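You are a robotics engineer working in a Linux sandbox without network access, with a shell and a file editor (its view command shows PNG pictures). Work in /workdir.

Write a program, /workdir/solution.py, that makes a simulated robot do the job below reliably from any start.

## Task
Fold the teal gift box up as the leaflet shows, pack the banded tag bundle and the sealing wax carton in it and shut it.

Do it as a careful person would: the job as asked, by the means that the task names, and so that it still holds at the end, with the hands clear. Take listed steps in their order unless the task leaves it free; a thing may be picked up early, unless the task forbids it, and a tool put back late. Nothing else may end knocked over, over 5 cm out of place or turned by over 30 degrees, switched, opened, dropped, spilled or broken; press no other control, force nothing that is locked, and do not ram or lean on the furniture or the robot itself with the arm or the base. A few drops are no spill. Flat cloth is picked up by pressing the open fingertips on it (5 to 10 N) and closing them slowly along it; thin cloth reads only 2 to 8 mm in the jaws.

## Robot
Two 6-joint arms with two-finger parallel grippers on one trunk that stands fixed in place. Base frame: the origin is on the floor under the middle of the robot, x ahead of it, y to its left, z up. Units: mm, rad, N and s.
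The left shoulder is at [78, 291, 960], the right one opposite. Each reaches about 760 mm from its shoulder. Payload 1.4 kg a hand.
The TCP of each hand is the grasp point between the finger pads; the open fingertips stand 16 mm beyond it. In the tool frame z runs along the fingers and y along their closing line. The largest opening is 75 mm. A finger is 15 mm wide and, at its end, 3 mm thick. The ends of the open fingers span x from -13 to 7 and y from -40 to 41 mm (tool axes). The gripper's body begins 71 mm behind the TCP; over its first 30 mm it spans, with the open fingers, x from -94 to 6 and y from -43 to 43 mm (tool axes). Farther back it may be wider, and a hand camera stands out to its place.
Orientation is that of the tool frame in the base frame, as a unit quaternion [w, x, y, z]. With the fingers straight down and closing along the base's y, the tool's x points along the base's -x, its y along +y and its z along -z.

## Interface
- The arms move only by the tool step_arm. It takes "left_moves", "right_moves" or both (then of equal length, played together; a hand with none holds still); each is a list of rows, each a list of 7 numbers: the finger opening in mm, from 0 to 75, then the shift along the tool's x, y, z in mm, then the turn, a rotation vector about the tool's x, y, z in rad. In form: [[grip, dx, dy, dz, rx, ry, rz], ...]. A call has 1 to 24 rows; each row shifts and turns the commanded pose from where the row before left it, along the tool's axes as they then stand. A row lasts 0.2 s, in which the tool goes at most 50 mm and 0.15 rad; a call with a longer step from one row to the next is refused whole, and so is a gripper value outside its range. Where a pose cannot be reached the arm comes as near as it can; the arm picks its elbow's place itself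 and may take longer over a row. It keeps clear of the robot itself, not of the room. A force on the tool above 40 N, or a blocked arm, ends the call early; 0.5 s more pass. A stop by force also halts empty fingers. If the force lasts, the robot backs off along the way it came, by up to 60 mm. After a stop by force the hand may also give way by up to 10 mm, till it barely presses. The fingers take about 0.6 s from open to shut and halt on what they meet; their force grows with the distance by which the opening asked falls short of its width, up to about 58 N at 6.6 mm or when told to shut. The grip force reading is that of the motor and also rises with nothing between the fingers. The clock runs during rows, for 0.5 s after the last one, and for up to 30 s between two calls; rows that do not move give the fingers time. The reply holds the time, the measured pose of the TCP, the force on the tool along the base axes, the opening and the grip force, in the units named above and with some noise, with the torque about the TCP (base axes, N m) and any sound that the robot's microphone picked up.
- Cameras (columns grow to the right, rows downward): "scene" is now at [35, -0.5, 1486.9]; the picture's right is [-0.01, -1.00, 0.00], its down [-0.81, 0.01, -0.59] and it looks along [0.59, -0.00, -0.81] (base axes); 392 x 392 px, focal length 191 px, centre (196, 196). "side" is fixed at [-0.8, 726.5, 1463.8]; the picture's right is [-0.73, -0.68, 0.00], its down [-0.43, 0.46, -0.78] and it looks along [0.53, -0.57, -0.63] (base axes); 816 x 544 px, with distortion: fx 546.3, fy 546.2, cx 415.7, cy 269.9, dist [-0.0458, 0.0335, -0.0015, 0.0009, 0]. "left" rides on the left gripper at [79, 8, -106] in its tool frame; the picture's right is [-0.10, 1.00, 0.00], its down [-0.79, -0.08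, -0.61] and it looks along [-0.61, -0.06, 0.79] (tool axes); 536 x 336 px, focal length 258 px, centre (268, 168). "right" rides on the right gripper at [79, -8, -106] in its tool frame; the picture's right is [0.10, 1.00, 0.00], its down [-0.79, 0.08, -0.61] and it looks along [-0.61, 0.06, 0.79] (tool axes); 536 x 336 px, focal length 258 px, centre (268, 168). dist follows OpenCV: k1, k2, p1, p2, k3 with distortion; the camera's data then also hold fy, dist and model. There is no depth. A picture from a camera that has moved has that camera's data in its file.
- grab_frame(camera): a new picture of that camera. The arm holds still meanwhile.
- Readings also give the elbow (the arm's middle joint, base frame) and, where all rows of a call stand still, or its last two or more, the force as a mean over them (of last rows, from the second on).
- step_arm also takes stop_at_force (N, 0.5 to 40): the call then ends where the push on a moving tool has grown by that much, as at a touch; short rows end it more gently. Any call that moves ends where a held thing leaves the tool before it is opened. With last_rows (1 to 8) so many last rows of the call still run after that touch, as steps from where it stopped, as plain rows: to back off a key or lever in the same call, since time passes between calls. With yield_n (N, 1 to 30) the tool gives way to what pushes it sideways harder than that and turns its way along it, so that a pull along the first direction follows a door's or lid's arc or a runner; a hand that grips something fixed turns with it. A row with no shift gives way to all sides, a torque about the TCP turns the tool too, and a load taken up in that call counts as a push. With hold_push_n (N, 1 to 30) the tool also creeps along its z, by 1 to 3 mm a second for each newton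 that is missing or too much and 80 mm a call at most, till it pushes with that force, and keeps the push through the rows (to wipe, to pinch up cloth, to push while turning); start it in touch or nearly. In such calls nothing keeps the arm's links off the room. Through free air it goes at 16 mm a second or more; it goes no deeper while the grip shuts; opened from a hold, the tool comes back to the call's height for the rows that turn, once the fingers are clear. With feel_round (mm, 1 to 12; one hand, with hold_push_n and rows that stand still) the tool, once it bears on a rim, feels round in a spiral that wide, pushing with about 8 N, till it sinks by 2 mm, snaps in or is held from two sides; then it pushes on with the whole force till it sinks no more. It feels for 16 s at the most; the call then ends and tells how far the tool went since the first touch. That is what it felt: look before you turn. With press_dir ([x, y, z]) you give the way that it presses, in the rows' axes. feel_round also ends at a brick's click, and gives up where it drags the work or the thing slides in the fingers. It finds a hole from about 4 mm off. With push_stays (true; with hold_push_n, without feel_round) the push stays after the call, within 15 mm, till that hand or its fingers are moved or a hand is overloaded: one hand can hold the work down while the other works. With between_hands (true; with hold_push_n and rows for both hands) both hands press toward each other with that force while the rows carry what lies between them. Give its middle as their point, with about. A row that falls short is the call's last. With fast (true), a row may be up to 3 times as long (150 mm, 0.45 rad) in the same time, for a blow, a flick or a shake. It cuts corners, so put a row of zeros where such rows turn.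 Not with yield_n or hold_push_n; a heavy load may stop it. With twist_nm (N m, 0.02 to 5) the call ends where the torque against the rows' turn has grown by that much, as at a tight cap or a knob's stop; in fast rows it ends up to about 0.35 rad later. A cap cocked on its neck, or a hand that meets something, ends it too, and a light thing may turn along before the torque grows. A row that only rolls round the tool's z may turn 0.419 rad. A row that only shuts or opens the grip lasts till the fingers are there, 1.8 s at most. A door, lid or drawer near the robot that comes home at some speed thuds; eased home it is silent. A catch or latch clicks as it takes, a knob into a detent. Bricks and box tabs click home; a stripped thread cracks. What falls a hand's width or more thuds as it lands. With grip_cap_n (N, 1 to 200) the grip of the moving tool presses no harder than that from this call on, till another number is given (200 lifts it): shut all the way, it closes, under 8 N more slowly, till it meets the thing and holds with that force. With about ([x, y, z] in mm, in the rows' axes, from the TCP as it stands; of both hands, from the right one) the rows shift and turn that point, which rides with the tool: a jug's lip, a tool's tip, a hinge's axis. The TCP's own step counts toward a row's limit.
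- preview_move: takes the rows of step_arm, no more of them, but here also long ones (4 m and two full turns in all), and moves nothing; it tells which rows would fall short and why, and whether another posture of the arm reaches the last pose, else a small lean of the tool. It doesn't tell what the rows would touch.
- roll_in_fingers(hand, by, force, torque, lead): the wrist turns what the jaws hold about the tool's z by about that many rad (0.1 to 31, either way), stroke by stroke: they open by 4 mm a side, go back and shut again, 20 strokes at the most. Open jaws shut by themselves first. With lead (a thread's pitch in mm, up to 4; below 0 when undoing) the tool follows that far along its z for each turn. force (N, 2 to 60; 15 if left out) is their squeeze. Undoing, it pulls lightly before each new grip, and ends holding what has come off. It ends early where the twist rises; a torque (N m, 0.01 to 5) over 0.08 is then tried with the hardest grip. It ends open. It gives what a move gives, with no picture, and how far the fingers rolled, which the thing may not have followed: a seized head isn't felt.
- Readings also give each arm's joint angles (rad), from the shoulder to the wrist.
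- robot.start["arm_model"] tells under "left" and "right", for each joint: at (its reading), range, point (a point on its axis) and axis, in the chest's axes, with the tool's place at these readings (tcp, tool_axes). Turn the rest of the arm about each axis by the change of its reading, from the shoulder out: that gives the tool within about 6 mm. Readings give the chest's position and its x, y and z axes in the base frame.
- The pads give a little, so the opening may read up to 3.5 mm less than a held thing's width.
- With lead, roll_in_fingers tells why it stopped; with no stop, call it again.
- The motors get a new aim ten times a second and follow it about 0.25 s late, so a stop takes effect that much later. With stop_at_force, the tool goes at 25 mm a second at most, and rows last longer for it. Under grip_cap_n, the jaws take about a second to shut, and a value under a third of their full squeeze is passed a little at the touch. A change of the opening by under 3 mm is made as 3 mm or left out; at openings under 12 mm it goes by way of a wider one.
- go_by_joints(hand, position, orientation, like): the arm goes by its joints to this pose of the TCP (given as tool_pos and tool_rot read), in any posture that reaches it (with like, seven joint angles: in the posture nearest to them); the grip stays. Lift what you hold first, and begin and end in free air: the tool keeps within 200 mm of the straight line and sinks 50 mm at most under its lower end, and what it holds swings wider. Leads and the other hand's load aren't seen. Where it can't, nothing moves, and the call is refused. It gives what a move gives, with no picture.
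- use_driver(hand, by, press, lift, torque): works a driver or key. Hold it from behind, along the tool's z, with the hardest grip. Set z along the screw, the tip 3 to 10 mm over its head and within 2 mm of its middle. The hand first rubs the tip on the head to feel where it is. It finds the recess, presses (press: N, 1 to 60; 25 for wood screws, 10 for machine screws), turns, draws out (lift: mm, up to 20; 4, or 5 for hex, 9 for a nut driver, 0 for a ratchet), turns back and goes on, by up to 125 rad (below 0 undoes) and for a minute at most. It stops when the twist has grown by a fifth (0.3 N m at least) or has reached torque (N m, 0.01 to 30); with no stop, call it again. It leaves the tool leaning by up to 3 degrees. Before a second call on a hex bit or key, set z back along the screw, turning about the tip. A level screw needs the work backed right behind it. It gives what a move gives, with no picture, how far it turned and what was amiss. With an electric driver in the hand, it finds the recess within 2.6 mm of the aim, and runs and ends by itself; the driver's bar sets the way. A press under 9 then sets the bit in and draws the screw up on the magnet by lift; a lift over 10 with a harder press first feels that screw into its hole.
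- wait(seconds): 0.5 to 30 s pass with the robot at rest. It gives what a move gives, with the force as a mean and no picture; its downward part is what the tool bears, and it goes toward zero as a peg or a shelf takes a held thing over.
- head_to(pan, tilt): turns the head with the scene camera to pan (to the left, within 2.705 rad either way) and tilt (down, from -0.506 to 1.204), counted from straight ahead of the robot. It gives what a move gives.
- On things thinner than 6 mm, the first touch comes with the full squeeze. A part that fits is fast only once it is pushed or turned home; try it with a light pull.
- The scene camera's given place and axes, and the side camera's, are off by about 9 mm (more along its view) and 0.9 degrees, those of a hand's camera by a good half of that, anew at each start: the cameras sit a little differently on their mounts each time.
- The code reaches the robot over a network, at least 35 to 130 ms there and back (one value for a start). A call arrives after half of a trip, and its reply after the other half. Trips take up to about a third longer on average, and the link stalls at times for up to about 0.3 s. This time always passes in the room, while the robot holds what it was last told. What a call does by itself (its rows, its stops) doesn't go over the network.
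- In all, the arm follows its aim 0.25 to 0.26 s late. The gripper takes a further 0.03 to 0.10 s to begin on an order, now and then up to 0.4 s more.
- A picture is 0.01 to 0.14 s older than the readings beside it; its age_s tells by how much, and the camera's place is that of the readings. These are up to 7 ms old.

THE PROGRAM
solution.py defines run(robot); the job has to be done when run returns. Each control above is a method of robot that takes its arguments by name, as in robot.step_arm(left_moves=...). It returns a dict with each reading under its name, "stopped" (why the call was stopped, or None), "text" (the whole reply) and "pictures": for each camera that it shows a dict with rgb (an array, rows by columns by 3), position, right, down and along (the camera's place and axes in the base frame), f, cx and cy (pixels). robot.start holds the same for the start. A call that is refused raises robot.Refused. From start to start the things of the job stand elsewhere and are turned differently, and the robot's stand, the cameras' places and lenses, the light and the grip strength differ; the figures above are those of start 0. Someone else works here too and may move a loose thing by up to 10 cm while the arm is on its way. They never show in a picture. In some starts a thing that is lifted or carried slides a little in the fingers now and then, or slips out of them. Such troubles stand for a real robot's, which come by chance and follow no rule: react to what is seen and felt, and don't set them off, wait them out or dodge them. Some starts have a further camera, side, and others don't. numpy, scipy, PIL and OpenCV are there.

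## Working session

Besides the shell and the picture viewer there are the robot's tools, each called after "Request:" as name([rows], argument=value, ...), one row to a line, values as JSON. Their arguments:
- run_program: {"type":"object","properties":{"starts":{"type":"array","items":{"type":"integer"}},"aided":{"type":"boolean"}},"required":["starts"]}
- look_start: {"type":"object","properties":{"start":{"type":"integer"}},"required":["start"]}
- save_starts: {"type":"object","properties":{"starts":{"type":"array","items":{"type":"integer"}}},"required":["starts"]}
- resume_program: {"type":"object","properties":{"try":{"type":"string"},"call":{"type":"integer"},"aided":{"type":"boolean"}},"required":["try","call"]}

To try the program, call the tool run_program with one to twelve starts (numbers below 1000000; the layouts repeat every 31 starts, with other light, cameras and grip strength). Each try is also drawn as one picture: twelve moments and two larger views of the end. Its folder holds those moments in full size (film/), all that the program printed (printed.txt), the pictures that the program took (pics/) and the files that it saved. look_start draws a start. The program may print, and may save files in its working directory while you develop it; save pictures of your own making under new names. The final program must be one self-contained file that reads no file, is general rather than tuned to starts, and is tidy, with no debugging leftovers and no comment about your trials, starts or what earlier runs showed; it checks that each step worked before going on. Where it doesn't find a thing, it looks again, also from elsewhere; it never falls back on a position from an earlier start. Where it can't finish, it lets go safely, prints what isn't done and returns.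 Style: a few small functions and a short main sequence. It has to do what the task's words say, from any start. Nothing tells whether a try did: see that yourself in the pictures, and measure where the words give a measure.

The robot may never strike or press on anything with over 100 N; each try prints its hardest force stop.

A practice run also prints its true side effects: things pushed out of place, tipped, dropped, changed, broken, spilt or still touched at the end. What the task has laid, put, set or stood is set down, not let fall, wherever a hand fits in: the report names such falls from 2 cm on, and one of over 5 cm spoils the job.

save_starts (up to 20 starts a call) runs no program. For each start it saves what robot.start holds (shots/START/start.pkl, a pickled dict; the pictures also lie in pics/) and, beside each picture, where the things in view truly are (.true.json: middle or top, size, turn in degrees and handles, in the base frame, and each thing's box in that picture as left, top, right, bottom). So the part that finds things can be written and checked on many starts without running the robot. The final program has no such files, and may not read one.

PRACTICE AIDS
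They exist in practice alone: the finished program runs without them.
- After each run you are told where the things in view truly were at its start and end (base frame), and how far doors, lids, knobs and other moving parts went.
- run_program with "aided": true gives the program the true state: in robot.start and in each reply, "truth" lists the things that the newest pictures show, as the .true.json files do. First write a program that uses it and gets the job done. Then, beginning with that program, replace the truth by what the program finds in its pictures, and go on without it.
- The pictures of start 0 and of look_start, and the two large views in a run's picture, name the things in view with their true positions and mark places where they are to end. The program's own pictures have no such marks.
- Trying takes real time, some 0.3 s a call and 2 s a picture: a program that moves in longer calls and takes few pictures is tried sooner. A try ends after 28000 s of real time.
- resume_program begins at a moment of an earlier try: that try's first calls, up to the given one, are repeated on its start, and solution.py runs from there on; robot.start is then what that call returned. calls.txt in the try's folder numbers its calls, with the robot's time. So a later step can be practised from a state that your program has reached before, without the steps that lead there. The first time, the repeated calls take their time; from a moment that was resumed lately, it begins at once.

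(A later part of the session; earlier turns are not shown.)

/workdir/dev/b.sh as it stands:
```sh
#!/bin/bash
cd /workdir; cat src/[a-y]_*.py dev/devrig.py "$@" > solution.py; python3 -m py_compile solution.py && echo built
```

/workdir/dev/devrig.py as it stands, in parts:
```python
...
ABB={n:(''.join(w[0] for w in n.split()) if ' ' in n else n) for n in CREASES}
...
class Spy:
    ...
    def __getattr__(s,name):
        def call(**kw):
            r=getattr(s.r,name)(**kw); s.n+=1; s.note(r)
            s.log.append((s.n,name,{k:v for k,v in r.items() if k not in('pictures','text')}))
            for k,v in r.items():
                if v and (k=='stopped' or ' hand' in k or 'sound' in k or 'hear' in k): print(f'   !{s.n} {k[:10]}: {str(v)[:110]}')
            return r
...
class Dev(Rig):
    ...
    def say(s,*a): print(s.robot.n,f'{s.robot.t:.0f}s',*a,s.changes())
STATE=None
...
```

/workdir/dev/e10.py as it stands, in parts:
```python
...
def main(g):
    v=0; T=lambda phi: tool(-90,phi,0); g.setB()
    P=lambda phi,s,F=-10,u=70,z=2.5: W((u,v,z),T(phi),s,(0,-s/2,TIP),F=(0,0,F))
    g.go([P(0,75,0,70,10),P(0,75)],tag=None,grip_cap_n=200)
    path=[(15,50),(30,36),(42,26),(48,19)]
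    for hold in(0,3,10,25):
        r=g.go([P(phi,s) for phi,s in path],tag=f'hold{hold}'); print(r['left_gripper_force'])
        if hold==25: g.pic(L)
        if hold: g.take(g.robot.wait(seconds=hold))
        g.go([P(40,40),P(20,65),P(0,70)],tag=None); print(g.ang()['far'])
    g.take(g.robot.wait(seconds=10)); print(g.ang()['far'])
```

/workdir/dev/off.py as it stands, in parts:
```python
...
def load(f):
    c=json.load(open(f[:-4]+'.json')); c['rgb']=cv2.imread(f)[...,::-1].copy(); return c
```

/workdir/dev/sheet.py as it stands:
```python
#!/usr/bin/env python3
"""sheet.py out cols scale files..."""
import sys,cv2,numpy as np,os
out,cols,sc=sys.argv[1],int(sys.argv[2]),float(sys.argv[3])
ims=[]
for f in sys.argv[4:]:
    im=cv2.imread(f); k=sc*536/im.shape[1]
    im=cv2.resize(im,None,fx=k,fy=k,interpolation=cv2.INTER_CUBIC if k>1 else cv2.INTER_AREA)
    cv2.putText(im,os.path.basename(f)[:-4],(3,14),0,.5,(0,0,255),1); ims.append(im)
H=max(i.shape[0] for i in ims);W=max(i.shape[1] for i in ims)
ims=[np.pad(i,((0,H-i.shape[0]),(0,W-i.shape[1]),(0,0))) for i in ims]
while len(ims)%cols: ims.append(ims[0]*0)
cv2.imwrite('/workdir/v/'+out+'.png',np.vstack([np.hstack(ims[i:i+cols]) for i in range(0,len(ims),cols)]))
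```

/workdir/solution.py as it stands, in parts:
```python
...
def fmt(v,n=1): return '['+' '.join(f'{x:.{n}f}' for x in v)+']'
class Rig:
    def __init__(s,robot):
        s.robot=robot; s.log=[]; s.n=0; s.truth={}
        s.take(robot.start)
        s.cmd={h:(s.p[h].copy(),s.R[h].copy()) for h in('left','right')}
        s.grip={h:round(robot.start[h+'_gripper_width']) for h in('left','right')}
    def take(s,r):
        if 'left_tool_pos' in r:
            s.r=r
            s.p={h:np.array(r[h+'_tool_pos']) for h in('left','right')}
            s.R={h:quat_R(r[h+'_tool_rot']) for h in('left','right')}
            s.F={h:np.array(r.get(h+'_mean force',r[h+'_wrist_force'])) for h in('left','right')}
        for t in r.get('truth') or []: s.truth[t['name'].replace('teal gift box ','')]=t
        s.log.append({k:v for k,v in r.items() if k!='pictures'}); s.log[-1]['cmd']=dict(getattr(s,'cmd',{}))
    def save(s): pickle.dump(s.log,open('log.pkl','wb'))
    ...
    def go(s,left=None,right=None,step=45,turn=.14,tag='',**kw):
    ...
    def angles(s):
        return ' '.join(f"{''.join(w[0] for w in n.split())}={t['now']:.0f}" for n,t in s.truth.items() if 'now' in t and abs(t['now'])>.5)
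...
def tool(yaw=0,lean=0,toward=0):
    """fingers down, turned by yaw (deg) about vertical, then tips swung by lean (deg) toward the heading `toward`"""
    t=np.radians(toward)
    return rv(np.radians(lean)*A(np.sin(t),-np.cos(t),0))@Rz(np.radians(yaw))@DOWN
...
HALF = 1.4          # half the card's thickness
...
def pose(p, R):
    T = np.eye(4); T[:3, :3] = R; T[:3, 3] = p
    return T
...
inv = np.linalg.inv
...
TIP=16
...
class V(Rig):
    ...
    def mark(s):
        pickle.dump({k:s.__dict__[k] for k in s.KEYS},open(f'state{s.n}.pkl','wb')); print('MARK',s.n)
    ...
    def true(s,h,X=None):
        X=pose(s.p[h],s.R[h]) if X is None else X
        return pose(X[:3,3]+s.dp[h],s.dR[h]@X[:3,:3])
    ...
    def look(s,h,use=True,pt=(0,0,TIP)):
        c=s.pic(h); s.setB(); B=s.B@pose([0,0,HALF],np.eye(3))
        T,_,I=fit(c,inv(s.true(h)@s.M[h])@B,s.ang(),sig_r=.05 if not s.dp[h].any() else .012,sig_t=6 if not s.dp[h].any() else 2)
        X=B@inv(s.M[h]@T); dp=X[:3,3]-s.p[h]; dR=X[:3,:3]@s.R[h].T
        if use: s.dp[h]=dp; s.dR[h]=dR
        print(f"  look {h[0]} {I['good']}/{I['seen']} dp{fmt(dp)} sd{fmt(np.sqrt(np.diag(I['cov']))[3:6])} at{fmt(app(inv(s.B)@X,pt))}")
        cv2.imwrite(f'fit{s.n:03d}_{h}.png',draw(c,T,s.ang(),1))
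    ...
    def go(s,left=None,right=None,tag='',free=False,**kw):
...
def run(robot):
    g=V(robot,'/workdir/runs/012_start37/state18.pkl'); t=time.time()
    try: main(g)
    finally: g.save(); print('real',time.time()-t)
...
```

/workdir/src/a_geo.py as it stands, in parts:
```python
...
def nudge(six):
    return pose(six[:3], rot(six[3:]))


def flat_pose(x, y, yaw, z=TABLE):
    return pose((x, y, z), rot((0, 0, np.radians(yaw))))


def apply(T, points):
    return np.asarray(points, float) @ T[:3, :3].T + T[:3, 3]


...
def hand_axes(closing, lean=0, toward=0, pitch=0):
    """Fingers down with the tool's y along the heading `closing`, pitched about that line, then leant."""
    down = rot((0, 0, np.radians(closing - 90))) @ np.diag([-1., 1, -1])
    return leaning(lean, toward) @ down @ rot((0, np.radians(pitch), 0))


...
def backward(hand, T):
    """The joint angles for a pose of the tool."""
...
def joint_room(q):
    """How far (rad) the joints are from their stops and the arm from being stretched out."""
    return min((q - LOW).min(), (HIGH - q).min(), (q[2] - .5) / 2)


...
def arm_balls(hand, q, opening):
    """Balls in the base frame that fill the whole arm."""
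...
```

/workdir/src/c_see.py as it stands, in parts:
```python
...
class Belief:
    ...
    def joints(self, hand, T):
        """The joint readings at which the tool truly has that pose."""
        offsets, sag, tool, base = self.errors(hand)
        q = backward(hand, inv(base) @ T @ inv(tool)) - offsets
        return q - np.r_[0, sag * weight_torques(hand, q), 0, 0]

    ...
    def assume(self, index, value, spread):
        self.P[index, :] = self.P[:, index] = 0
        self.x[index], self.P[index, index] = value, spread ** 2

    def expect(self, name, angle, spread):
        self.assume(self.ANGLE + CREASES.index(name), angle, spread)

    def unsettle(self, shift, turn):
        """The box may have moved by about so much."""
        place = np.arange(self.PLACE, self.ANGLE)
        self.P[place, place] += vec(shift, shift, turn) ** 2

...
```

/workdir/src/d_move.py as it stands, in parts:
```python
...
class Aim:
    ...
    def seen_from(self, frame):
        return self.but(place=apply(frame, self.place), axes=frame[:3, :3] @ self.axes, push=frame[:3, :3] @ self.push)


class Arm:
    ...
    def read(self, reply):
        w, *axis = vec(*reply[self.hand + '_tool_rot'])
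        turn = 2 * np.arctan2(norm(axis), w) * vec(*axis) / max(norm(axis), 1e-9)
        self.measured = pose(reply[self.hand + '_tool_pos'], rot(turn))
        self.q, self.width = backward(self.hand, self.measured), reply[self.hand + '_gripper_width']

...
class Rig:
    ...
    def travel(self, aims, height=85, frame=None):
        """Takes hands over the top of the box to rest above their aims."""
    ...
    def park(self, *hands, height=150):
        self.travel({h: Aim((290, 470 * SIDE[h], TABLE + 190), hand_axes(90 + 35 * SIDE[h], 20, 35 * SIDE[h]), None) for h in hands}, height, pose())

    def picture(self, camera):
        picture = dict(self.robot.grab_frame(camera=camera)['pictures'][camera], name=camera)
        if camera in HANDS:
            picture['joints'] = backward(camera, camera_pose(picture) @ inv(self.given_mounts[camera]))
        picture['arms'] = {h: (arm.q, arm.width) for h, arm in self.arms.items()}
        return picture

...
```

View /workdir/start0/pics/000_side.png

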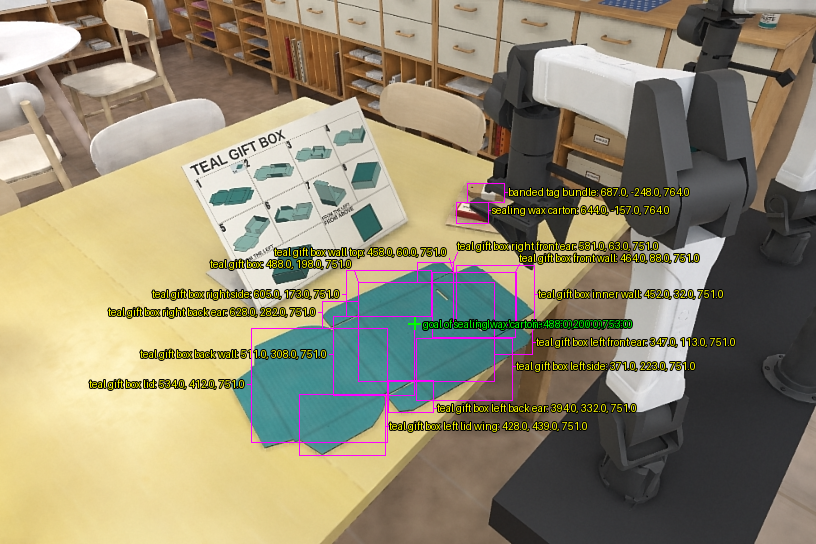

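View /workdir/v/leaf.png

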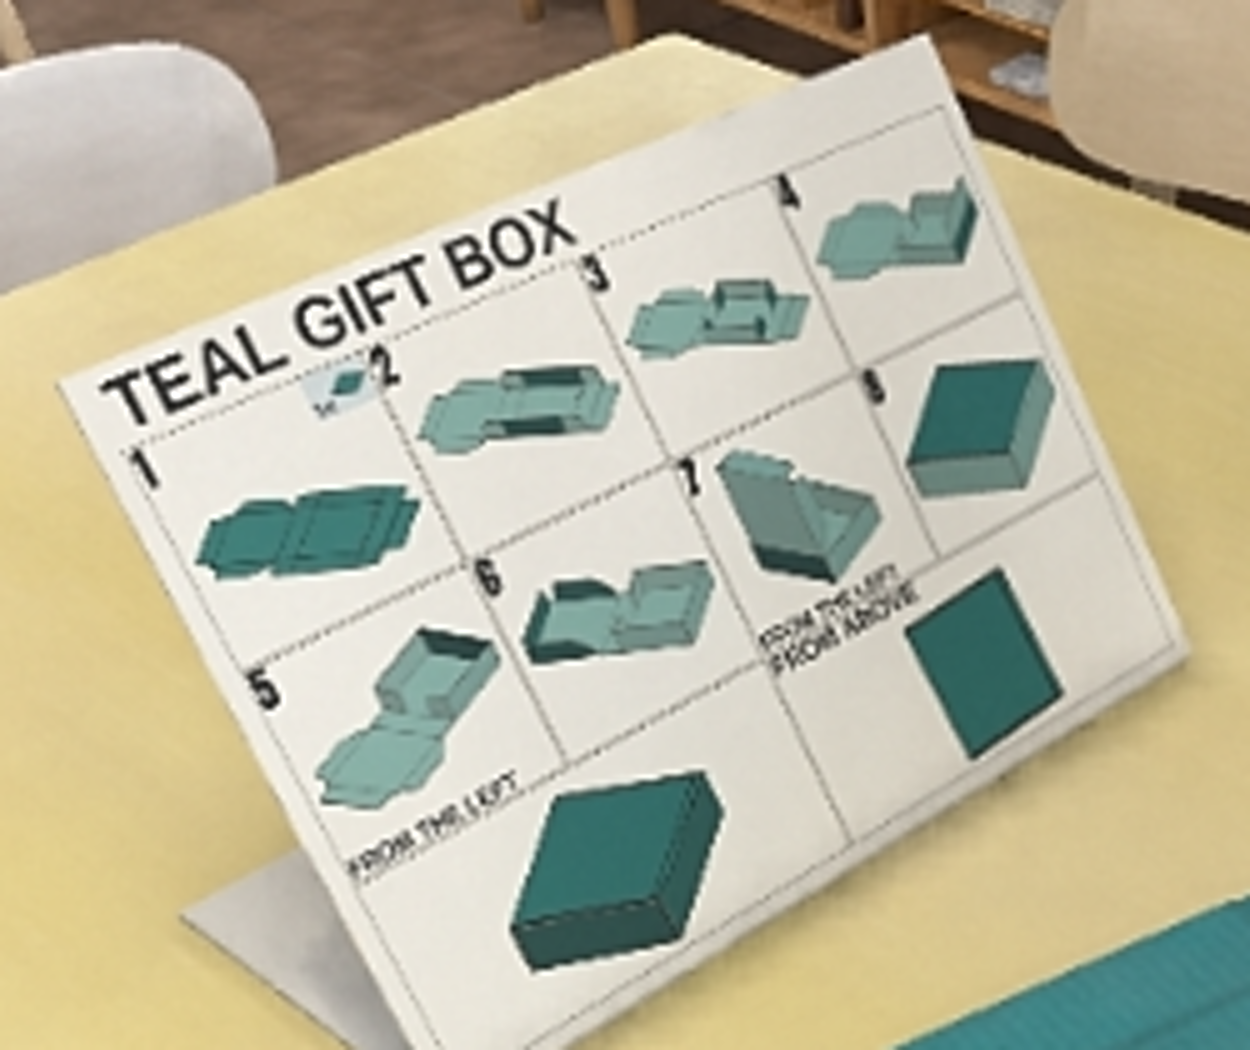

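```bash
cd /workdir; python3 - <<'E'
import pickle,numpy as np
np.set_printoptions(linewidth=200,suppress=True,precision=2)
d=pickle.load(open('v/layouts.pkl','rb'))
for k in (d.keys() if isinstance(d,dict) else range(len(d))): print(k,{a:np.round(np.array(b,float),2).tolist() for a,b in d[k].items()})
E
cat shots/6/pics/*scene*true.json | python3 -c "
import json,sys
for t in json.load(sys.stdin): print(t)" | cut -c1-330
```

```text
0 {'box': [488.0, 198.0, -12.0], 'edge': [362.0, -0.05], 'items': [[687.0, -248.0], [644.0, -157.0]], 'yaws': [28.0, 21.0], 'leaf': 742.0}
1 {'box': [469.0, 169.0, -18.0], 'edge': [290.0, -0.07], 'items': [[564.0, -96.0], [494.0, -167.0]], 'yaws': [139.0, 132.0], 'leaf': 704.0}
2 {'box': [399.0, 111.0, 20.0], 'edge': [238.0, -0.05], 'items': [[461.0, -191.0], [453.0, -291.0]], 'yaws': [178.0, 171.0], 'leaf': 534.0}
3 {'box': [408.0, 242.0, 26.0], 'edge': [230.0, -0.03], 'items': [[555.0, -130.0], [495.0, -210.0]], 'yaws': [146.0, 139.0], 'leaf': 532.0}
4 {'box': [383.0, 219.0, 9.0], 'edge': [268.0, -0.07], 'items': [[605.0, -25.0], [533.0, -95.0]], 'yaws': [137.0, 130.0], 'leaf': 710.0}
5 {'box': [475.0, 209.0, 36.0], 'edge': [244.0, -0.04], 'items': [[375.0, -126.0], [449.0, -194.0]], 'yaws': [-130.0, -137.0], 'leaf': 640.0}
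6 {'box': [330.0, 215.0, -9.0], 'edge': [196.0, -0.04], 'items': [[405.0, -114.0], [348.0, -197.0]], 'yaws': [149.0, 142.0], 'leaf': 646.0}
7 {'box': [462.0, 159.0, 30.0], 'edge': [254.0, -0.07], 'items': [[579.0, -235.0], [581.0, -135.0]], 'yaws': [2.0, -5.0], 'leaf': 580.0}
8 {'box': [465.0, 165.0, 24.0], 'edge': [182.0, 0.0], 'items': [[377.0, -291.0], [390.0, -192.0]], 'yaws': [-4.0, -11.0], 'leaf': 614.0}
9 {'box': [402.0, 113.0, 22.0], 'edge': [194.0, -0.05], 'items': [[328.0, -292.0], [341.0, -193.0]], 'yaws': [-4.0, -11.0], 'leaf': 554.0}
10 {'box': [367.0, 62.0, -22.0], 'edge': [188.0, -0.02], 'items': [[513.0, -303.0], [537.0, -206.0]], 'yaws': [-11.0, -18.0], 'leaf': 484.0}
11 {'box': [498.0, 227.0, -1.0], 'edge': [310.0, -0.08], 'items': [[496.0, -69.0], [464.0, -164.0]], 'yaws': [165.0, 158.0], 'leaf': 724.0}
12 {'box': [427.0, 179.0, 8.0], 'edge': [204.0, -0.01], 'items': [[447.0, -126.0], [348.0, -142.0]], 'yaws': [102.0, 95.0], 'leaf': 652.0}
13 {'box': [380.0, 128.0, 9.0], 'edge': [210.0, 0.04], 'items': [[536.0, -221.0], [531.0, -121.0]], 'yaws': [6.0, -1.0], 'leaf': 546.0}
14 {'box': [499.0, 108.0, 5.0], 'edge': [346.0, -0.07], 'items': [[751.0, -150.0], [653.0, -127.0]], 'yaws': [80.0, 73.0], 'leaf': 516.0}
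15 {'box': [457.0, 164.0, -6.0], 'edge': [306.0, -0.06], 'items': [[485.0, -157.0], [547.0, -234.0]], 'yaws': [-138.0, -145.0], 'leaf': 742.0}
16 {'box': [499.0, 264.0, 17.0], 'edge': [258.0, -0.05], 'items': [[566.0, -94.0], [542.0, 3.0]], 'yaws': [17.0, 10.0], 'leaf': 528.0}
17 {'box': [442.0, 141.0, -17.0], 'edge': [278.0, -0.07], 'items': [[632.0, -139.0], [543.0, -184.0]], 'yaws': [120.0, 113.0], 'leaf': 656.0}
18 {'box': [441.0, 126.0, -10.0], 'edge': [274.0, -0.09], 'items': [[511.0, -158.0], [536.0, -255.0]], 'yaws': [-163.0, -170.0], 'leaf': 606.0}
19 {'box': [483.0, 162.0, 39.0], 'edge': [288.0, -0.06], 'items': [[586.0, -178.0], [668.0, -235.0]], 'yaws': [-122.0, -129.0], 'leaf': 730.0}
20 {'box': [365.0, 286.0, 32.0], 'edge': [194.0, -0.04], 'items': [[547.0, -63.0], [512.0, -157.0]], 'yaws': [163.0, 156.0], 'leaf': 518.0}
21 {'box': [504.0, 113.0, 2.0], 'edge': [302.0, -0.08], 'items': [[595.0, -272.0], [498.0, -297.0]], 'yaws': [107.0, 100.0], 'leaf': 722.0}
22 {'box': [418.0, 69.0, -9.0], 'edge': [244.0, -0.08], 'items': [[502.0, -235.0], [588.0, -185.0]], 'yaws': [-57.0, -64.0], 'leaf': 632.0}
23 {'box': [534.0, 102.0, 20.0], 'edge': [400.0, -0.06], 'items': [[604.0, -312.0], [585.0, -214.0]], 'yaws': [14.0, 7.0], 'leaf': 840.0}
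24 {'box': [392.0, 138.0, 36.0], 'edge': [178.0, -0.01], 'items': [[478.0, -210.0], [424.0, -294.0]], 'yaws': [150.0, 143.0], 'leaf': 612.0}
25 {'box': [538.0, 129.0, 25.0], 'edge': [328.0, -0.05], 'items': [[557.0, -242.0], [606.0, -329.0]], 'yaws': [-147.0, -154.0], 'leaf': 682.0}
26 {'box': [525.0, 158.0, 22.0], 'edge': [340.0, -0.05], 'items': [[604.0, -166.0], [506.0, -149.0]], 'yaws': [83.0, 76.0], 'leaf': 606.0}
27 {'box': [520.0, 132.0, 34.0], 'edge': [338.0, -0.06], 'items': [[654.0, -155.0], [554.0, -168.0]], 'yaws': [100.0, 93.0], 'leaf': 696.0}
28 {'box': [414.0, 118.0, -26.0], 'edge': [238.0, -0.06], 'items': [[479.0, -286.0], [551.0, -217.0]], 'yaws': [-43.0, -50.0], 'leaf': 516.0}
29 {'box': [431.0, 63.0, 7.0], 'edge': [198.0, 0.0], 'items': [[380.0, -225.0], [463.0, -281.0]], 'yaws': [-121.0, -128.0], 'leaf': 632.0}
30 {'box': [395.0, 179.0, 14.0], 'edge': [202.0, -0.04], 'items': [[471.0, -174.0], [536.0, -98.0]], 'yaws': [-37.0, -44.0], 'leaf': 588.0}
time_s
things
```

```bash
cd /workdir; cat shots/6/pics/*scene*true.json | python3 -c "
import json,sys
for t in json.load(sys.stdin)['things']: print(t)" | cut -c1-400; cat runs/012_start37/printed.txt | head -60
```

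```text
{'name': 'teal gift box', 'centre': [330.0, 215.0, 751.0], 'size': [188.0, 173.0, 3.0], 'yaw': -9.0, 'tilt': 0, 'foot_top_z': [750.0, 753.0], 'box': [121, 180, 168, 222]}
{'name': 'banded tag bundle', 'centre': [405.0, -114.0, 764.0], 'size': [90.0, 48.0, 16.0], 'yaw': 149.0, 'tilt': 0, 'foot_top_z': [756.0, 772.0], 'box': [207, 175, 224, 194]}
{'name': 'teal gift box inside', 'top': [330.0, 217.0, 753.0], 'size': [161.0, 136.0], 'yaw': -9.0}
{'name': 'sealing wax carton', 'centre': [348.0, -197.0, 764.0], 'size': [95.0, 42.0, 16.0], 'yaw': 142.0, 'tilt': 0, 'foot_top_z': [756.0, 772.0], 'box': [224, 185, 243, 206]}
{'name': 'teal gift box back wall', 'centre': [347.0, 326.0, 751.0], 'moves': 'turns', 'axis': [0.99, -0.16, 0.0], 'pivot': [343.0, 301.0, 751.0], 'now': -0.0, 'shut_open': [90.0, 0.0], 'box': [109, 179, 131, 217]}
{'name': 'teal gift box left side', 'centre': [211.0, 234.0, 751.0], 'moves': 'turns', 'axis': [0.16, 0.99, 0.0], 'pivot': [237.0, 230.0, 751.0], 'now': -0.0, 'shut_open': [90.0, 0.0], 'box': [117, 217, 158, 231]}
{'name': 'teal gift box left back ear', 'centre': [229.0, 344.0, 751.0], 'handles': [[243.0, 365.0, 751.0]], 'moves': 'turns', 'axis': [0.99, -0.16, 0.0], 'pivot': [224.0, 316.0, 751.0], 'now': 0.0, 'shut_open': [90.0, 0.0], 'box': [105, 216, 121, 228]}
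{'name': 'teal gift box front wall', 'centre': [312.0, 104.0, 751.0], 'moves': 'turns', 'axis': [-0.99, 0.16, 0.0], 'pivot': [316.0, 130.0, 751.0], 'now': -0.0, 'shut_open': [90.0, 0.0], 'box': [158, 185, 178, 225]}
{'name': 'teal gift box right side', 'centre': [448.0, 197.0, 751.0], 'moves': 'turns', 'axis': [-0.16, -0.99, 0.0], 'pivot': [422.0, 201.0, 751.0], 'now': 0.0, 'shut_open': [90.0, 0.0], 'box': [134, 172, 169, 185]}
{'name': 'teal gift box right back ear', 'centre': [465.0, 307.0, 751.0], 'handles': [[464.0, 329.0, 751.0]], 'moves': 'turns', 'axis': [0.99, -0.16, 0.0], 'pivot': [461.0, 279.0, 751.0], 'now': 0.0, 'shut_open': [90.0, 0.0], 'box': [123, 172, 136, 180]}
{'name': 'teal gift box left front ear', 'centre': [194.0, 123.0, 751.0], 'handles': [[200.0, 99.0, 751.0]], 'moves': 'turns', 'axis': [-0.99, 0.16, 0.0], 'pivot': [198.0, 152.0, 751.0], 'now': -0.0, 'shut_open': [90.0, 0.0], 'box': [156, 223, 171, 231]}
{'name': 'teal gift box wall top', 'centre': [307.0, 76.0, 751.0], 'moves': 'turns', 'axis': [-0.99, 0.16, 0.0], 'pivot': [308.0, 79.0, 751.0], 'now': -0.0, 'shut_open': [90.0, 0.0], 'box': [170, 187, 179, 224]}
{'name': 'teal gift box lid', 'centre': [364.0, 432.0, 751.0], 'moves': 'turns', 'axis': [0.99, -0.16, 0.0], 'pivot': [351.0, 351.0, 751.0], 'now': 0.0, 'shut_open': [90.0, 0.0], 'box': [75, 177, 122, 214]}
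{'name': 'teal gift box inner wall', 'centre': [303.0, 48.0, 751.0], 'handles': [[300.0, 31.0, 751.0]], 'moves': 'turns', 'axis': [-0.99, 0.16, 0.0], 'pivot': [307.0, 73.0, 751.0], 'now': -0.0, 'shut_open': [90.0, 0.0], 'box': [172, 187, 189, 225]}
{'name': 'teal gift box right front ear', 'centre': [430.0, 86.0, 751.0], 'handles': [[422.0, 64.0, 751.0]], 'moves': 'turns', 'axis': [-0.99, 0.16, 0.0], 'pivot': [435.0, 114.0, 751.0], 'now': -0.0, 'shut_open': [90.0, 0.0], 'box': [167, 176, 181, 186]}
{'name': 'teal gift box left lid wing', 'centre': [256.0, 452.0, 751.0], 'handles': [[243.0, 466.0, 751.0]], 'moves': 'turns', 'axis': [0.16, 0.99, 0.0], 'pivot': [275.0, 446.0, 751.0], 'now': 0.0, 'shut_open': [90.0, 0.0], 'box': [76, 209, 108, 222]}
  look l 100/167 dp[1.6 4.8 -1.2] sd[1.3 2.1 2.9] at[118.6 24.8 98.7]
  look l 76/142 dp[1.3 5.4 -2.0] sd[0.4 1.2 1.7] at[110.2 0.8 23.4]
9 15s  l at[73.2 -2.5 -1.2] e[-1.0 -2.5 -3.7] F[2 -1 24] g68 
10 17s lift l at[60.0 -4.6 -8.7] e[-14.2 -4.6 -11.2] F[0 -1 25] g56 rs=57 lfe=1
11 22s free l at[75.0 -0.6 10.1] e[-2.2 -0.6 2.1] F[-6 2 1] g75 rs=26 lfe=1
16 32s  l at[67.8 -2.9 -1.2] e[-2.0 -2.9 -3.7] F[2 -1 24] g68 rs=26 lfe=1
17 35s lift l at[38.8 -3.3 -18.7] e[-31.0 -3.3 -21.2] F[-6 -1 29] g22 rs=125 lfe=1
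18 39s free l at[73.5 0.5 9.5] e[0.7 0.5 1.5] F[-4 -0 1] g75 rs=62 lfe=1
MARK 18
20 43s pinch l at[92.8 -2.8 1.7] e[1.8 -2.8 -0.8] F[4 -1 6] g38 rs=62 lfe=1
21 44s pinch l at[95.5 -2.9 1.7] e[4.5 -2.9 -0.8] F[7 0 7] g20 rs=69 lfe=1
22 45s pinch l at[96.8 -2.8 1.3] e[5.8 -2.8 -1.2] F[2 1 8] g2 rs=91 lfe=1
23 46s  l at[94.7 -1.1 2.5] e[0.7 -1.1 -1.5] F[1 -0 2] g2 rs=89 lfe=1
24 47s over0 l at[94.4 -1.2 2.3] e[0.4 -1.2 -1.7] F[-0 0 2] g2 rs=89 lfe=1
25 48s free l at[96.3 -1.2 10.9] e[2.3 -1.2 0.9] F[1 -0 -3] g60 rs=62 lfe=1
27 52s over15 l at[89.1 -0.5 6.8] e[-4.1 -0.5 2.8] F[1 -1 3] g19 rs=84 lfe=1
28 53s free l at[94.9 1.0 12.7] e[0.9 1.0 2.7] F[-4 0 1] g60 rs=62 lfe=1
30 56s over30 l at[89.6 -0.7 11.3] e[-2.9 -0.7 7.3] F[-2 0 8] g20 rs=96
31 59s free l at[94.6 0.5 11.1] e[0.6 0.5 1.1] F[-5 0 1] g60 rs=62
33 62s over45 l at[98.9 -0.5 14.9] e[7.0 -0.5 10.9] F[-1 -1 9] g19 rs=115
34 64s free l at[94.6 0.7 12.2] e[0.6 0.7 2.2] F[-3 -1 1] g60 rs=63
62.7
62.7
real 314.6041967868805
```

```bash
cd /workdir; cat > dev/ops0.py <<'E'

Dev.AID=False
def heading_of(g,hand,place):
    """radial heading from the shoulder to a point of the box, in the box's frame"""
    d=vec(*place[:2])-apply(inv(g.belief.box()),SHOULDER[hand])[:2]
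    return np.degrees(np.arctan2(d[1],d[0]))
def natural(g,hand,place,lean=0,roll=0,**kw):
    h=heading_of(g,hand,place); return Aim(place,hand_axes(h+90+roll,lean,h),**kw)
def room(g,hand,aims,box=None):
    box=g.belief.box() if box is None else box
    return min(joint_room(g.belief.joints(hand,box@a.tool())) for a in aims)
def least_lean(g,hand,place,roll=0,need=.12,start=0,**kw):
    c=[natural(g,hand,place,l,roll,**kw) for l in range(start,66,5)]
    return next((a for a in c if room(g,hand,[a])>need),c[-1])
def err(g):
    t=g.robot.angles(); b=g.belief.angles()
    return ' '.join(f'{ABB[n]}:{b[n]:.0f}/{t[n]:.0f}' for n in t if abs(b[n]-t[n])>2.5)+' box'+fmt(g.belief.x[48:51]-g.robot.place())
def begin(g):
    b=g.belief
    g.park(*HANDS); pic=g.picture('scene')
    for i,(v,s) in enumerate(zip(g.robot.place()+(4,-3,1),(15,15,3))): b.assume(48+i,v,s)
    g.look('scene',pic)
def calibrate(g,hand):
    spots={LEFT:[((-20,60,110),0,0),((0,210,90),-50,10),((20,-60,70),50,25),((70,0,50),-70,0),((-90,-20,50),60,0)],
           RIGHT:[((-40,-130,110),0,0),((30,-120,60),60,10),((-90,-80,50),-60,10)]}[hand]
    for place,roll,lean in spots:
        a=least_lean(g,hand,place,roll,start=lean,opening=75)
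        g.travel({hand:a},place[2]); g.look(hand)
FLAT={'far':((94,0),0,51.2),'near':((-94,0),180,51.2),'inner':((0,-144.3),-90,47.7),'far wing':((89.6,235),0,42.9),'near wing':((-89.6,235),180,42.9),'flap':((0,300.6),90,42.4)}
def lift_aims(name,angle,along,tilt,pitch,flip,press=27,span=68):
    origin,out,L=FLAT[name]; F=flat_pose(*origin,out,0); e=L*cos(angle)+HALF*sin(angle); dz=7.5*abs(sin(pitch))
    s=-1 if flip else 1
    def at(x,z,lean,opening,point=FINGERTIPS,push=0,pace=40):
        return Aim((x,along,z+dz),hand_axes(180*flip,lean,0,pitch*s),opening,point,(0,0,-push),pace).seen_from(F)
    inner=(0,-s*(span/2+3),TIP); u=e-span-3
    return dict(above=at(e-33,max(25,L*sin(angle)+12),0,75),low=at(e-33,8,-2,75),down=at(e-33,1,-2,75,push=7,pace=5),snug=at(e-span/2,1,-2,span,push=7),
        press=at(u,2.5,-2,span,inner,press),shut=at(u,2.5,-2,0,inner,press),tilt=at(u,2.5,tilt,0,inner,press),
        free=[at(u,2.5,tilt,75,inner,press),at(u,6,tilt,75,inner),at(u+3,8,0,75,inner)])
def best_lift(g,hand,name,angle,alongs=(0,),tilts=(45,40,35,30,25,20),need=.05):
    for tilt in tilts:
        c=[]
        for along,pitch,flip in product(alongs,(0,10,-10,20,-20,30,-30),(0,1)):
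            A=lift_aims(name,angle,along,tilt,pitch,flip); r=room(g,hand,[A['above'],A['down'],A['tilt']])
            if r>need: c.append((min(r,.15)-abs(pitch)*.003-abs(along)*.0002,along,tilt,pitch,flip))
        if c: return max(c)[1:]
def lift(g,hand,name,plan,cap=17,press=27,first=True,expect=None,hold=0):
    b=g.belief; A=lift_aims(name,b.angles()[name],*plan,press)
    if first: g.travel({hand:A['above']},85 if first is True else first); g.go({hand:[A['above']]}); g.look(hand)
    A=lift_aims(name,b.angles()[name],*plan,press)
    g.go({hand:[A['low']]}); g.go({hand:[A['down']]}); g.go({hand:[A['snug']]*2},grip_cap_n=200)
    g.go({hand:[A['press']]}); g.go({hand:[A['shut']]},grip_cap_n=cap)
    g.go({hand:[A['tilt']]*(1+hold)},tag=f'lift {name}'); w=g.arms[hand].width
    g.go({hand:A['free']},grip_cap_n=200)
    b.unsettle(3,1.5); b.expect(name,expect,12)
    if name=='inner': b.expect('top',expect/2,12); b.expect('inner',expect/2,12)
    g.look(hand); g.say(err(g))
    return w
E
cat > dev/x1.py <<'E'
def main(g):
    begin(g); g.say(err(g))
    calibrate(g,LEFT); g.say(err(g))
    for name in('far','near'):
        p=best_lift(g,LEFT,name,0,(0,-40,40)); print(name,p)
        lift(g,LEFT,name,p,expect=25)
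        lift(g,LEFT,name,p,first=False,expect=62,hold=8)
        g.mark()
    g.park(LEFT); g.look('scene'); calibrate(g,RIGHT); g.say(err(g)); g.mark()
E
dev/b.sh dev/ops0.py dev/x1.py
cat > dev/fake.py <<'E'
"""A kinematic stand-in for the robot: checks that a script runs and stays in reach."""
import sys,pickle,os
src=open('/workdir/solution.py').read(); exec(compile(src,'solution.py','exec'))
from scipy.spatial.transform import Rotation
class Fake:
    class Refused(Exception): pass
    def __init__(s,start):
        s.start=dict(pickle.load(open(f'/workdir/shots/{start}/start.pkl','rb')))
        import json,glob
        s.start['truth']=json.load(open(glob.glob(f'/workdir/shots/{start}/pics/*scene*true.json')[0]))['things']
        s.T={h:pose(s.start[h+'_tool_pos'],Rotation.from_quat(np.roll(s.start[h+'_tool_rot'],-1)).as_matrix()) for h in HANDS}; s.w={h:75 for h in HANDS}; s.t=0
    def reply(s):
        r={'stopped':None,'time':s.t}
        for h in HANDS: r.update({h+'_tool_pos':s.T[h][:3,3],h+'_tool_rot':np.roll(Rotation.from_matrix(s.T[h][:3,:3]).as_quat(),1),h+'_gripper_width':s.w[h],h+'_wrist_force':[0,0,0],h+'_gripper_force':0})
        return r
    def step_arm(s,**kw):
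        for h in HANDS:
            for row in kw.get(h+'_moves',[]):
                k=3 if kw.get('fast') else 1
                assert norm(row[1:4])<=50*k and norm(row[4:])<=.15*k and 0<=row[0]<=75,row
                s.T[h]=s.T[h]@nudge(vec(*row[1:])); s.w[h]=row[0]
        s.t+=.5+.2*max(len(kw.get(h+'_moves',[])) for h in HANDS)
        G=gap(*[arm_balls(h,backward(h,s.T[h]),s.w[h]) for h in HANDS])
        if G<45: print('   GAP',round(G))
        return s.reply()
    def wait(s,seconds): s.t+=seconds; return s.reply()
    def head_to(s,**k): return s.reply()
    def grab_frame(s,camera): return {'pictures':s.start['pictures']}
def nolook(s,camera,picture=None): return True
Dev.look=nolook
os.makedirs('/tmp/fake_start%s'%sys.argv[1],exist_ok=True); os.chdir('/tmp/fake_start%s'%sys.argv[1])
f=Fake(int(sys.argv[1])%31)
if STATE:
    d=pickle.load(open(STATE,'rb')); f.T={h:d['arms'][h]['command'] for h in HANDS}; f.start['truth']=[]
run(f)
E
python3 dev/fake.py 30
```

```text
built
real 0Traceback (most recent call last):
  File "/workdir/dev/fake.py", line 35, in <module>
    run(f)
    ~~~^^^
  File "solution.py", line 726, in run
  File "solution.py", line 786, in main
  File "solution.py", line 747, in begin
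  File "solution.py", line 614, in park
  File "solution.py", line 608, in travel
  File "solution.py", line 594, in swing
  File "solution.py", line 721, in play
  File "solution.py", line 531, in play
  File "solution.py", line 669, in call
ValueError: The truth value of an array with more than one element is ambiguous. Use a.any() or a.all()
```

```bash
cd /workdir; sed -i "s/if v and (k=='stopped' or ' hand' in k or 'sound' in k or 'hear' in k)/if (k=='stopped' or ' hand' in k or 'sound' in k or 'hear' in k) and v/" dev/devrig.py; dev/b.sh dev/ops0.py dev/x1.py; python3 dev/fake.py 30; python3 - <<'E'
import pickle
d=pickle.load(open('/workdir/shots/30/start.pkl','rb')); print(d.keys())
E
```

```text
built
2 2s  box[4.0 -3.0 1.0] box[395 179 14]
7 12s  box[4.0 -3.0 1.0] 
far (0, 45, 0, 0)
16 22s lift far l e[-115 51 -83] g0 
17 25s far:25/0 box[4.0 -3.0 1.0] 
23 33s lift far l e[-113 51 -82] g0 
24 36s far:62/0 box[4.0 -3.0 1.0] 
MARK 24 
near (-40, 45, 0, 1)
33 46s lift near l e[67 -35 -82] g0 
34 49s near:25/0 far:62/0 box[4.0 -3.0 1.0] 
40 57s lift near l e[67 -35 -83] g0 
41 60s near:62/0 far:62/0 box[4.0 -3.0 1.0] 
MARK 41 
46 71s near:62/0 far:62/0 box[4.0 -3.0 1.0] 
MARK 46 
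real 1
dict_keys(['stopped', 'text', 'time', 'left_tool_pos', 'left_tool_rot', 'left_wrist_force', 'left_wrist_torque', 'left_gripper_width', 'left_gripper_force', 'left_joint angles', 'left_elbow', 'right_tool_pos', 'right_tool_rot', 'right_wrist_force', 'right_wrist_torque', 'right_gripper_width', 'right_gripper_force', 'right_joint angles', 'right_elbow', 'chest position', 'chest axes', 'head pan, tilt', 'pictures', 'arm_model'])
```

Request:
run_program(starts=[30], aided=true)

```text
start 30: the program ran to its end; ended at 100 s after 61 calls; force stops 1, the hardest at 42 N; side effects: none; picture: runs/017_start30/film.png
truly, at the start (base frame, mm): teal gift box middle [395.0, 179.0, 751.0], turned 14.0 degrees; banded tag bundle middle [471.0, -174.0, 764.0], turned -37.0 degrees; teal gift box inside top [395.0, 180.0, 753.0], turned 14.0 degrees; sealing wax carton middle [536.0, -98.0, 764.0], turned -44.0 degrees; teal gift box left side middle [279.0, 149.0, 751.0], turned to 0.0 degrees (shut 90.0, open 0.0); teal gift box left front ear middle [307.0, 40.0, 751.0], turned to -0.0 degrees (shut 90.0, open 0.0); teal gift box left back ear middle [252.0, 258.0, 751.0], turned to 0.0 degrees (shut 90.0, open 0.0); teal gift box front wall middle [422.0, 70.0, 751.0], turned to -0.0 degrees (shut 90.0, open 0.0); teal gift box wall top middle [430.0, 42.0, 751.0], turned to -0.0 degrees (shut 90.0, open 0.0); teal gift box back wall middle [368.0, 287.0, 751.0], turned to -0.0 degrees (shut 90.0, open 0.0); teal gift box inner wall middle [436.0, 14.0, 751.0], turned to -0.0 degrees (shut 90.0, open 0.0); teal gift box right side middle [511.0, 208.0, 751.0], turned to 0.0 degrees (shut 90.0, open 0.0); teal gift box right front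 ear middle [538.0, 99.0, 751.0], turned to -0.0 degrees (shut 90.0, open 0.0); teal gift box left lid wing middle [235.0, 368.0, 751.0], turned to 0.0 degrees (shut 90.0, open 0.0); teal gift box right back ear middle [484.0, 316.0, 751.0], turned to 0.0 degrees (shut 90.0, open 0.0); teal gift box lid middle [342.0, 391.0, 751.0], turned to 0.0 degrees (shut 90.0, open 0.0)
truly, at the end (base frame, mm): teal gift box middle [405.0, 172.0, 752.0], turned 13.0 degrees; banded tag bundle middle [471.0, -174.0, 764.0], turned -37.0 degrees; teal gift box inside top [404.0, 173.0, 753.0], turned 13.0 degrees; sealing wax carton middle [536.0, -98.0, 764.0], turned -44.0 degrees; teal gift box left front ear middle [316.0, 35.0, 761.0], turned to 0.1 degrees (shut 90.0, open 0.0); teal gift box left side middle [290.0, 145.0, 761.0], turned to 21.6 degrees (shut 90.0, open 0.0); teal gift box front wall middle [430.0, 62.0, 752.0], turned to 0.3 degrees (shut 90.0, open 0.0); teal gift box wall top middle [437.0, 34.0, 752.0], turned to -0.0 degrees (shut 90.0, open 0.0); teal gift box inner wall middle [444.0, 7.0, 752.0], turned to -0.0 degrees (shut 90.0, open 0.0); teal gift box lid flap middle [331.0, 485.0, 752.0], turned to 0.0 degrees (shut 90.0, open 0.0); teal gift box right front ear middle [532.0, 86.0, 775.0], turned to -1.3 degrees (shut 90.0, open 0.0); teal gift box lid middle [354.0, 385.0, 752.0], turned to -0.0 degrees (shut 90.0, open 0.0); teal gift box left back ear middle [265.0, 254.0, 761.0], turned to 1.0 degrees (shut 90.0, open 0.0); teal gift box left lid wing middle [247.0, 363.0, 752.0], turned to 0.1 degrees (shut 90.0, open 0.0); teal gift box right side middle [505.0, 195.0, 775.0], turned to 68.5 degrees (shut 90.0, open 0.0); teal gift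 box back wall middle [379.0, 281.0, 752.0], turned to 0.0 degrees (shut 90.0, open 0.0)
truly, parts that move: teal gift box left side turns from 90 (shut) to 0 (open) degrees: 0 at the start, 0 to 47.7 on the way, 21.6 at the end; teal gift box left front ear turns from 90 (shut) to 0 (open) degrees: -0 at the start, -0 to 0.1 on the way, 0.1 at the end; teal gift box left back ear turns from 90 (shut) to 0 (open) degrees: 0 at the start, 0 to 1 on the way, 1 at the end; teal gift box front wall turns from 90 (shut) to 0 (open) degrees: -0 at the start, -0 to 0.3 on the way, 0.3 at the end; teal gift box wall top turns from 90 (shut) to 0 (open) degrees: -0 at the start, -0 to -0 on the way, -0 at the end; teal gift box back wall turns from 90 (shut) to 0 (open) degrees: -0 at the start, -0 to -0 on the way, 0 at the end; teal gift box inner wall turns from 90 (shut) to 0 (open) degrees: -0 at the start, -0 to -0 on the way, -0 at the end; teal gift box right side turns from 90 (shut) to 0 (open) degrees: 0 at the start, 0 to 130.6 on the way, 68.5 at the end
  2 look s 331/332  d[11.2 3.5 -0.8]
2 2s  box[15.2 0.5 0.2] box[395 179 14]
  4 look l 133/142  d[12.4 -1.6 -0.2]
  6 look l 162/177  d[-1.4 -4.8 -5.4]
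  8 look l 92/103  d[4.0 2.5 -0.8]
  10 look l 96/114  d[0.5 3.7 -1.1]
  12 look l 137/195  d[-0.4 1.2 -1.1]
12 14s  box[-14.7 4.4 0.6] 
far (0, 45, 0, 0)
  16 look l 88/97  d[-0.8 0.3 -0.9]
   !22 stopped: stopped in row 7 (left hand): the arm was blocked (hand on something outside); the commanded pose is now the m
   !22 stopped in: the arm was blocked (hand on something outside); the commanded pose is now the measured one
22 32s lift far l e[-13 -2 -15] g10 far=24
  24 look l 39/58  d[5.7 0.1 -0.0]
24 36s  box[-13.3 3.4 0.8] box[388 178 13]
   !30 stopped: stopped in row 15 (left hand): the arm was blocked; the commanded pose is now the measured one
   !30 stopped in: the arm was blocked; the commanded pose is now the measured one
30 51s lift far l e[-17 1 -18] g2 far=131
  32 look l 23/44  d[1.5 2.6 -0.0]
32 55s far:76/69 box[-7.7 5.0 0.4] far=69 box[381 176 12]
MARK 32 
near (0, 45, 0, 1)
  36 look l 71/97  d[7.8 -1.9 0.3]
   !40 left hand : row 4 (row 4: the arm would meet the robot's body; short by 4.0 mm and 0.017 rad)
   !41 left hand : row 2 (row 2: the arm would meet the robot's body; short by 4.0 mm and 0.017 rad)
   !42 stopped: stopped in row 7 (left hand): the force on the tool passed its limit at 42 N (the readings are from after the 
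   !42 stopped in: the force on the tool passed its limit at 42 N (the readings are from after the stop); the commanded pose is n
42 67s lift near l e[-17 15 -2] g44 box[376 175 11]
  44 look l 0/82 BAD d[0.0 0.0 0.0]
44 71s near:25/0 box[-30.8 9.2 0.2] box[397 171 12]
50 84s lift near l e[-1 -0 -12] g47 near=48
  52 look l 22/90 BAD d[0.0 0.0 0.0]
52 88s near:62/22 box[-38.8 8.2 -0.8] near=22 box[405 172 13]
MARK 52 
  55 look s 323/327  d[17.5 -4.1 1.1]
  57 look r 194/218  d[-18.4 6.3 -4.2]
  59 look r 59/69  d[-0.6 0.6 0.8]
  61 look r 67/109  d[3.4 -1.3 -0.3]
61 100s  box[-18.5 7.4 0.6] 
MARK 61 
real 382
```

```bash
cd /workdir; R=runs/017_start30; ls $R | head -60 | tr '\n' ' '; python3 dev/sheet.py a 3 1 $R/fit004.png $R/fit006.png $R/fit008.png $R/fit010.png $R/fit012.png $R/fit016.png $R/fit024.png $R/fit032.png $R/fit036.png; python3 - <<'E'
import pickle,numpy as np
np.set_printoptions(linewidth=200,suppress=True,precision=1)
for n,name,r in pickle.load(open('/workdir/runs/017_start30/log.pkl','rb')):
    if name=='step_arm' and 14<=n<=51: print(n,r['time'],np.array(r['left_tool_pos']),np.array(r['left_wrist_force']),r['left_gripper_width'],r['left_gripper_force'],np.round(r['left_joint angles'],2).tolist())
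E
```

```text
calls.txt film film.png fit002.png fit004.png fit006.png fit008.png fit010.png fit012.png fit016.png fit024.png fit032.png fit036.png fit044.png fit052.png fit055.png fit057.png fit059.png fit061.png log.pkl look002.pkl look004.pkl look006.pkl look008.pkl look010.pkl look012.pkl look016.pkl look024.pkl look032.pkl look036.pkl look044.pkl look052.pkl look055.pkl look057.pkl look059.pkl look061.pkl pics printed.txt solution.py state32.pkl state52.pkl state61.pkl 14 17.4 [503.9 204.6 853.4] [-10.2   2.4  -1. ] 75.0 0.0 [0.29, 0.82, 0.0, 1.18, 1.08, 1.56, -1.0]
15 18.4 [504.5 202.  791.9] [ 1.4 -0.8  2.6] 75.0 0.0 [0.29, 0.89, 0.0, 1.29, 0.89, 1.56, -0.99]
17 19.4 [502.6 200.5 775.8] [-11.4   3.6   1.3] 75.0 0.0 [0.29, 0.95, 0.0, 1.25, 0.91, 1.53, -1.0]
18 20.4 [502.2 199.3 765.2] [-2.  -1.7  9.2] 74.8 0.1 [0.29, 0.97, 0.0, 1.25, 0.89, 1.52, -1.0]
19 21.4 [502.8 199.3 766.6] [ 7.2 -2.4  6.6] 68.7 4.8 [0.29, 0.96, 0.0, 1.26, 0.88, 1.52, -1.0]
20 22.8 [502.4 198.7 762.1] [ 5.2 -2.  23.2] 68.7 4.9 [0.29, 0.97, 0.0, 1.27, 0.86, 1.52, -1.0]
21 28.4 [502.3 198.8 762. ] [-1.1 -0.1 23.3] 68.5 14.8 [0.29, 0.97, 0.0, 1.27, 0.86, 1.52, -1.0]
22 32.3 [469.4 187.  781.8] [-0.3 -0.4  1.2] 9.9 0.0 [0.51, 0.6, 0.0, 2.22, -0.34, 2.0, -0.92]
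23 36.3 [496.9 199.  766.9] [-8.3  1.7  3.6] 75.0 0.1 [0.29, 0.95, 0.0, 1.29, 0.87, 1.53, -1.0]
25 37.4 [494.8 196.7 767.7] [10.1 -2.4 -0.4] 75.0 0.1 [0.3, 0.94, 0.0, 1.3, 0.87, 1.52, -1.01]
26 38.4 [494.5 196.3 764.2] [ 0.6  1.1 10.8] 74.8 0.0 [0.3, 0.94, 0.0, 1.31, 0.86, 1.52, -1.01]
27 39.4 [493.  196.2 764.8] [ 0.  -0.3  9.4] 67.4 0.0 [0.3, 0.94, 0.0, 1.31, 0.86, 1.52, -1.01]
28 40.8 [491.8 196.4 759.9] [ 4.8 -0.5 25.5] 67.6 0.0 [0.3, 0.94, 0.0, 1.33, 0.84, 1.52, -1.01]
29 46.3 [491.3 196.5 760.1] [ 0.8 -0.5 25.7] 64.9 14.5 [0.3, 0.94, 0.0, 1.33, 0.84, 1.52, -1.01]
30 51.1 [455.  185.9 778.5] [-0.4  2.   4. ] 2.1 53.5 [0.53, 0.59, 0.0, 2.26, -0.34, 2.01, -0.91]
31 55.3 [486.7 196.6 767. ] [-8.2  1.4  1.4] 75.0 0.0 [0.31, 0.91, 0.0, 1.36, 0.84, 1.53, -1.0]
33 56.7 [488.7 195.6 838.9] [-4.9  1.8 -1.9] 75.0 0.1 [0.31, 0.82, 0.0, 1.23, 1.07, 1.53, -1.0]
34 58.3 [264.  141.7 847.9] [ 3.2 -2.6 -0.2] 75.0 0.0 [0.72, 0.19, 0.0, 2.16, 0.76, 1.52, -0.61]
35 59.3 [267.6 139.7 790.7] [ 0.8 -0.2  1.8] 75.0 0.1 [0.72, 0.33, 0.0, 2.25, 0.51, 1.52, -0.61]
37 60.3 [258.5 141.  773.8] [-0.5 -0.8  1.5] 75.0 0.1 [0.76, 0.35, 0.0, 2.32, 0.4, 1.56, -0.56]
38 61.3 [256.1 142.3 767. ] [-2.  -0.1  8.7] 75.0 0.0 [0.76, 0.37, 0.0, 2.33, 0.38, 1.56, -0.56]
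39 62.2 [258.6 143.  767. ] [-3.2 -0.3  7.3] 67.8 0.0 [0.76, 0.38, 0.0, 2.33, 0.38, 1.57, -0.56]
40 63.6 [255.9 141.8 765. ] [-0.6  0.  22.3] 68.0 0.3 [0.76, 0.38, 0.0, 2.33, 0.38, 1.55, -0.56]
41 64.6 [256.5 143.  764.2] [-1.8 -1.6 23.8] 63.6 15.4 [0.76, 0.38, 0.0, 2.33, 0.37, 1.56, -0.56]
42 66.7 [270.1 161.6 781.3] [0.9 0.6 0. ] 44.1 0.0 [0.42, 0.89, 0.0, 1.66, 1.25, 1.11, -1.03]
43 70.7 [267.7 140.6 768. ] [ 1.7 -1.2  7.7] 75.0 0.0 [0.75, 0.36, 0.0, 2.34, 0.34, 1.57, -0.58]
45 71.7 [267.6 140.8 768.3] [ 0.7 -1.8  8.8] 75.0 0.2 [0.75, 0.36, 0.0, 2.35, 0.33, 1.58, -0.58]
46 72.7 [266.9 140.3 766. ] [-3.   1.6 26.2] 75.0 0.1 [0.75, 0.37, 0.0, 2.34, 0.33, 1.58, -0.57]
47 73.7 [267.  141.3 765.6] [-7.5  1.1 25.1] 68.2 2.0 [0.75, 0.38, 0.0, 2.33, 0.34, 1.58, -0.58]
48 75.1 [262.5 141.6 760. ] [-6.5 -0.5 38.4] 67.4 0.0 [0.75, 0.4, 0.0, 2.33, 0.34, 1.57, -0.57]
49 80.6 [265.2 143.1 759.8] [-4.  -2.  36.3] 55.6 15.7 [0.75, 0.41, 0.0, 2.32, 0.34, 1.57, -0.58]
50 84.2 [291.3 152.3 771.1] [-5.6  0.8 23.9] 46.8 15.7 [0.44, 0.94, 0.0, 1.56, 1.25, 1.13, -1.06]
51 87.6 [273.1 138.1 768.3] [ 1.2 -2.6  6.9] 75.0 0.6 [0.74, 0.37, 0.0, 2.33, 0.33, 1.56, -0.59]
```

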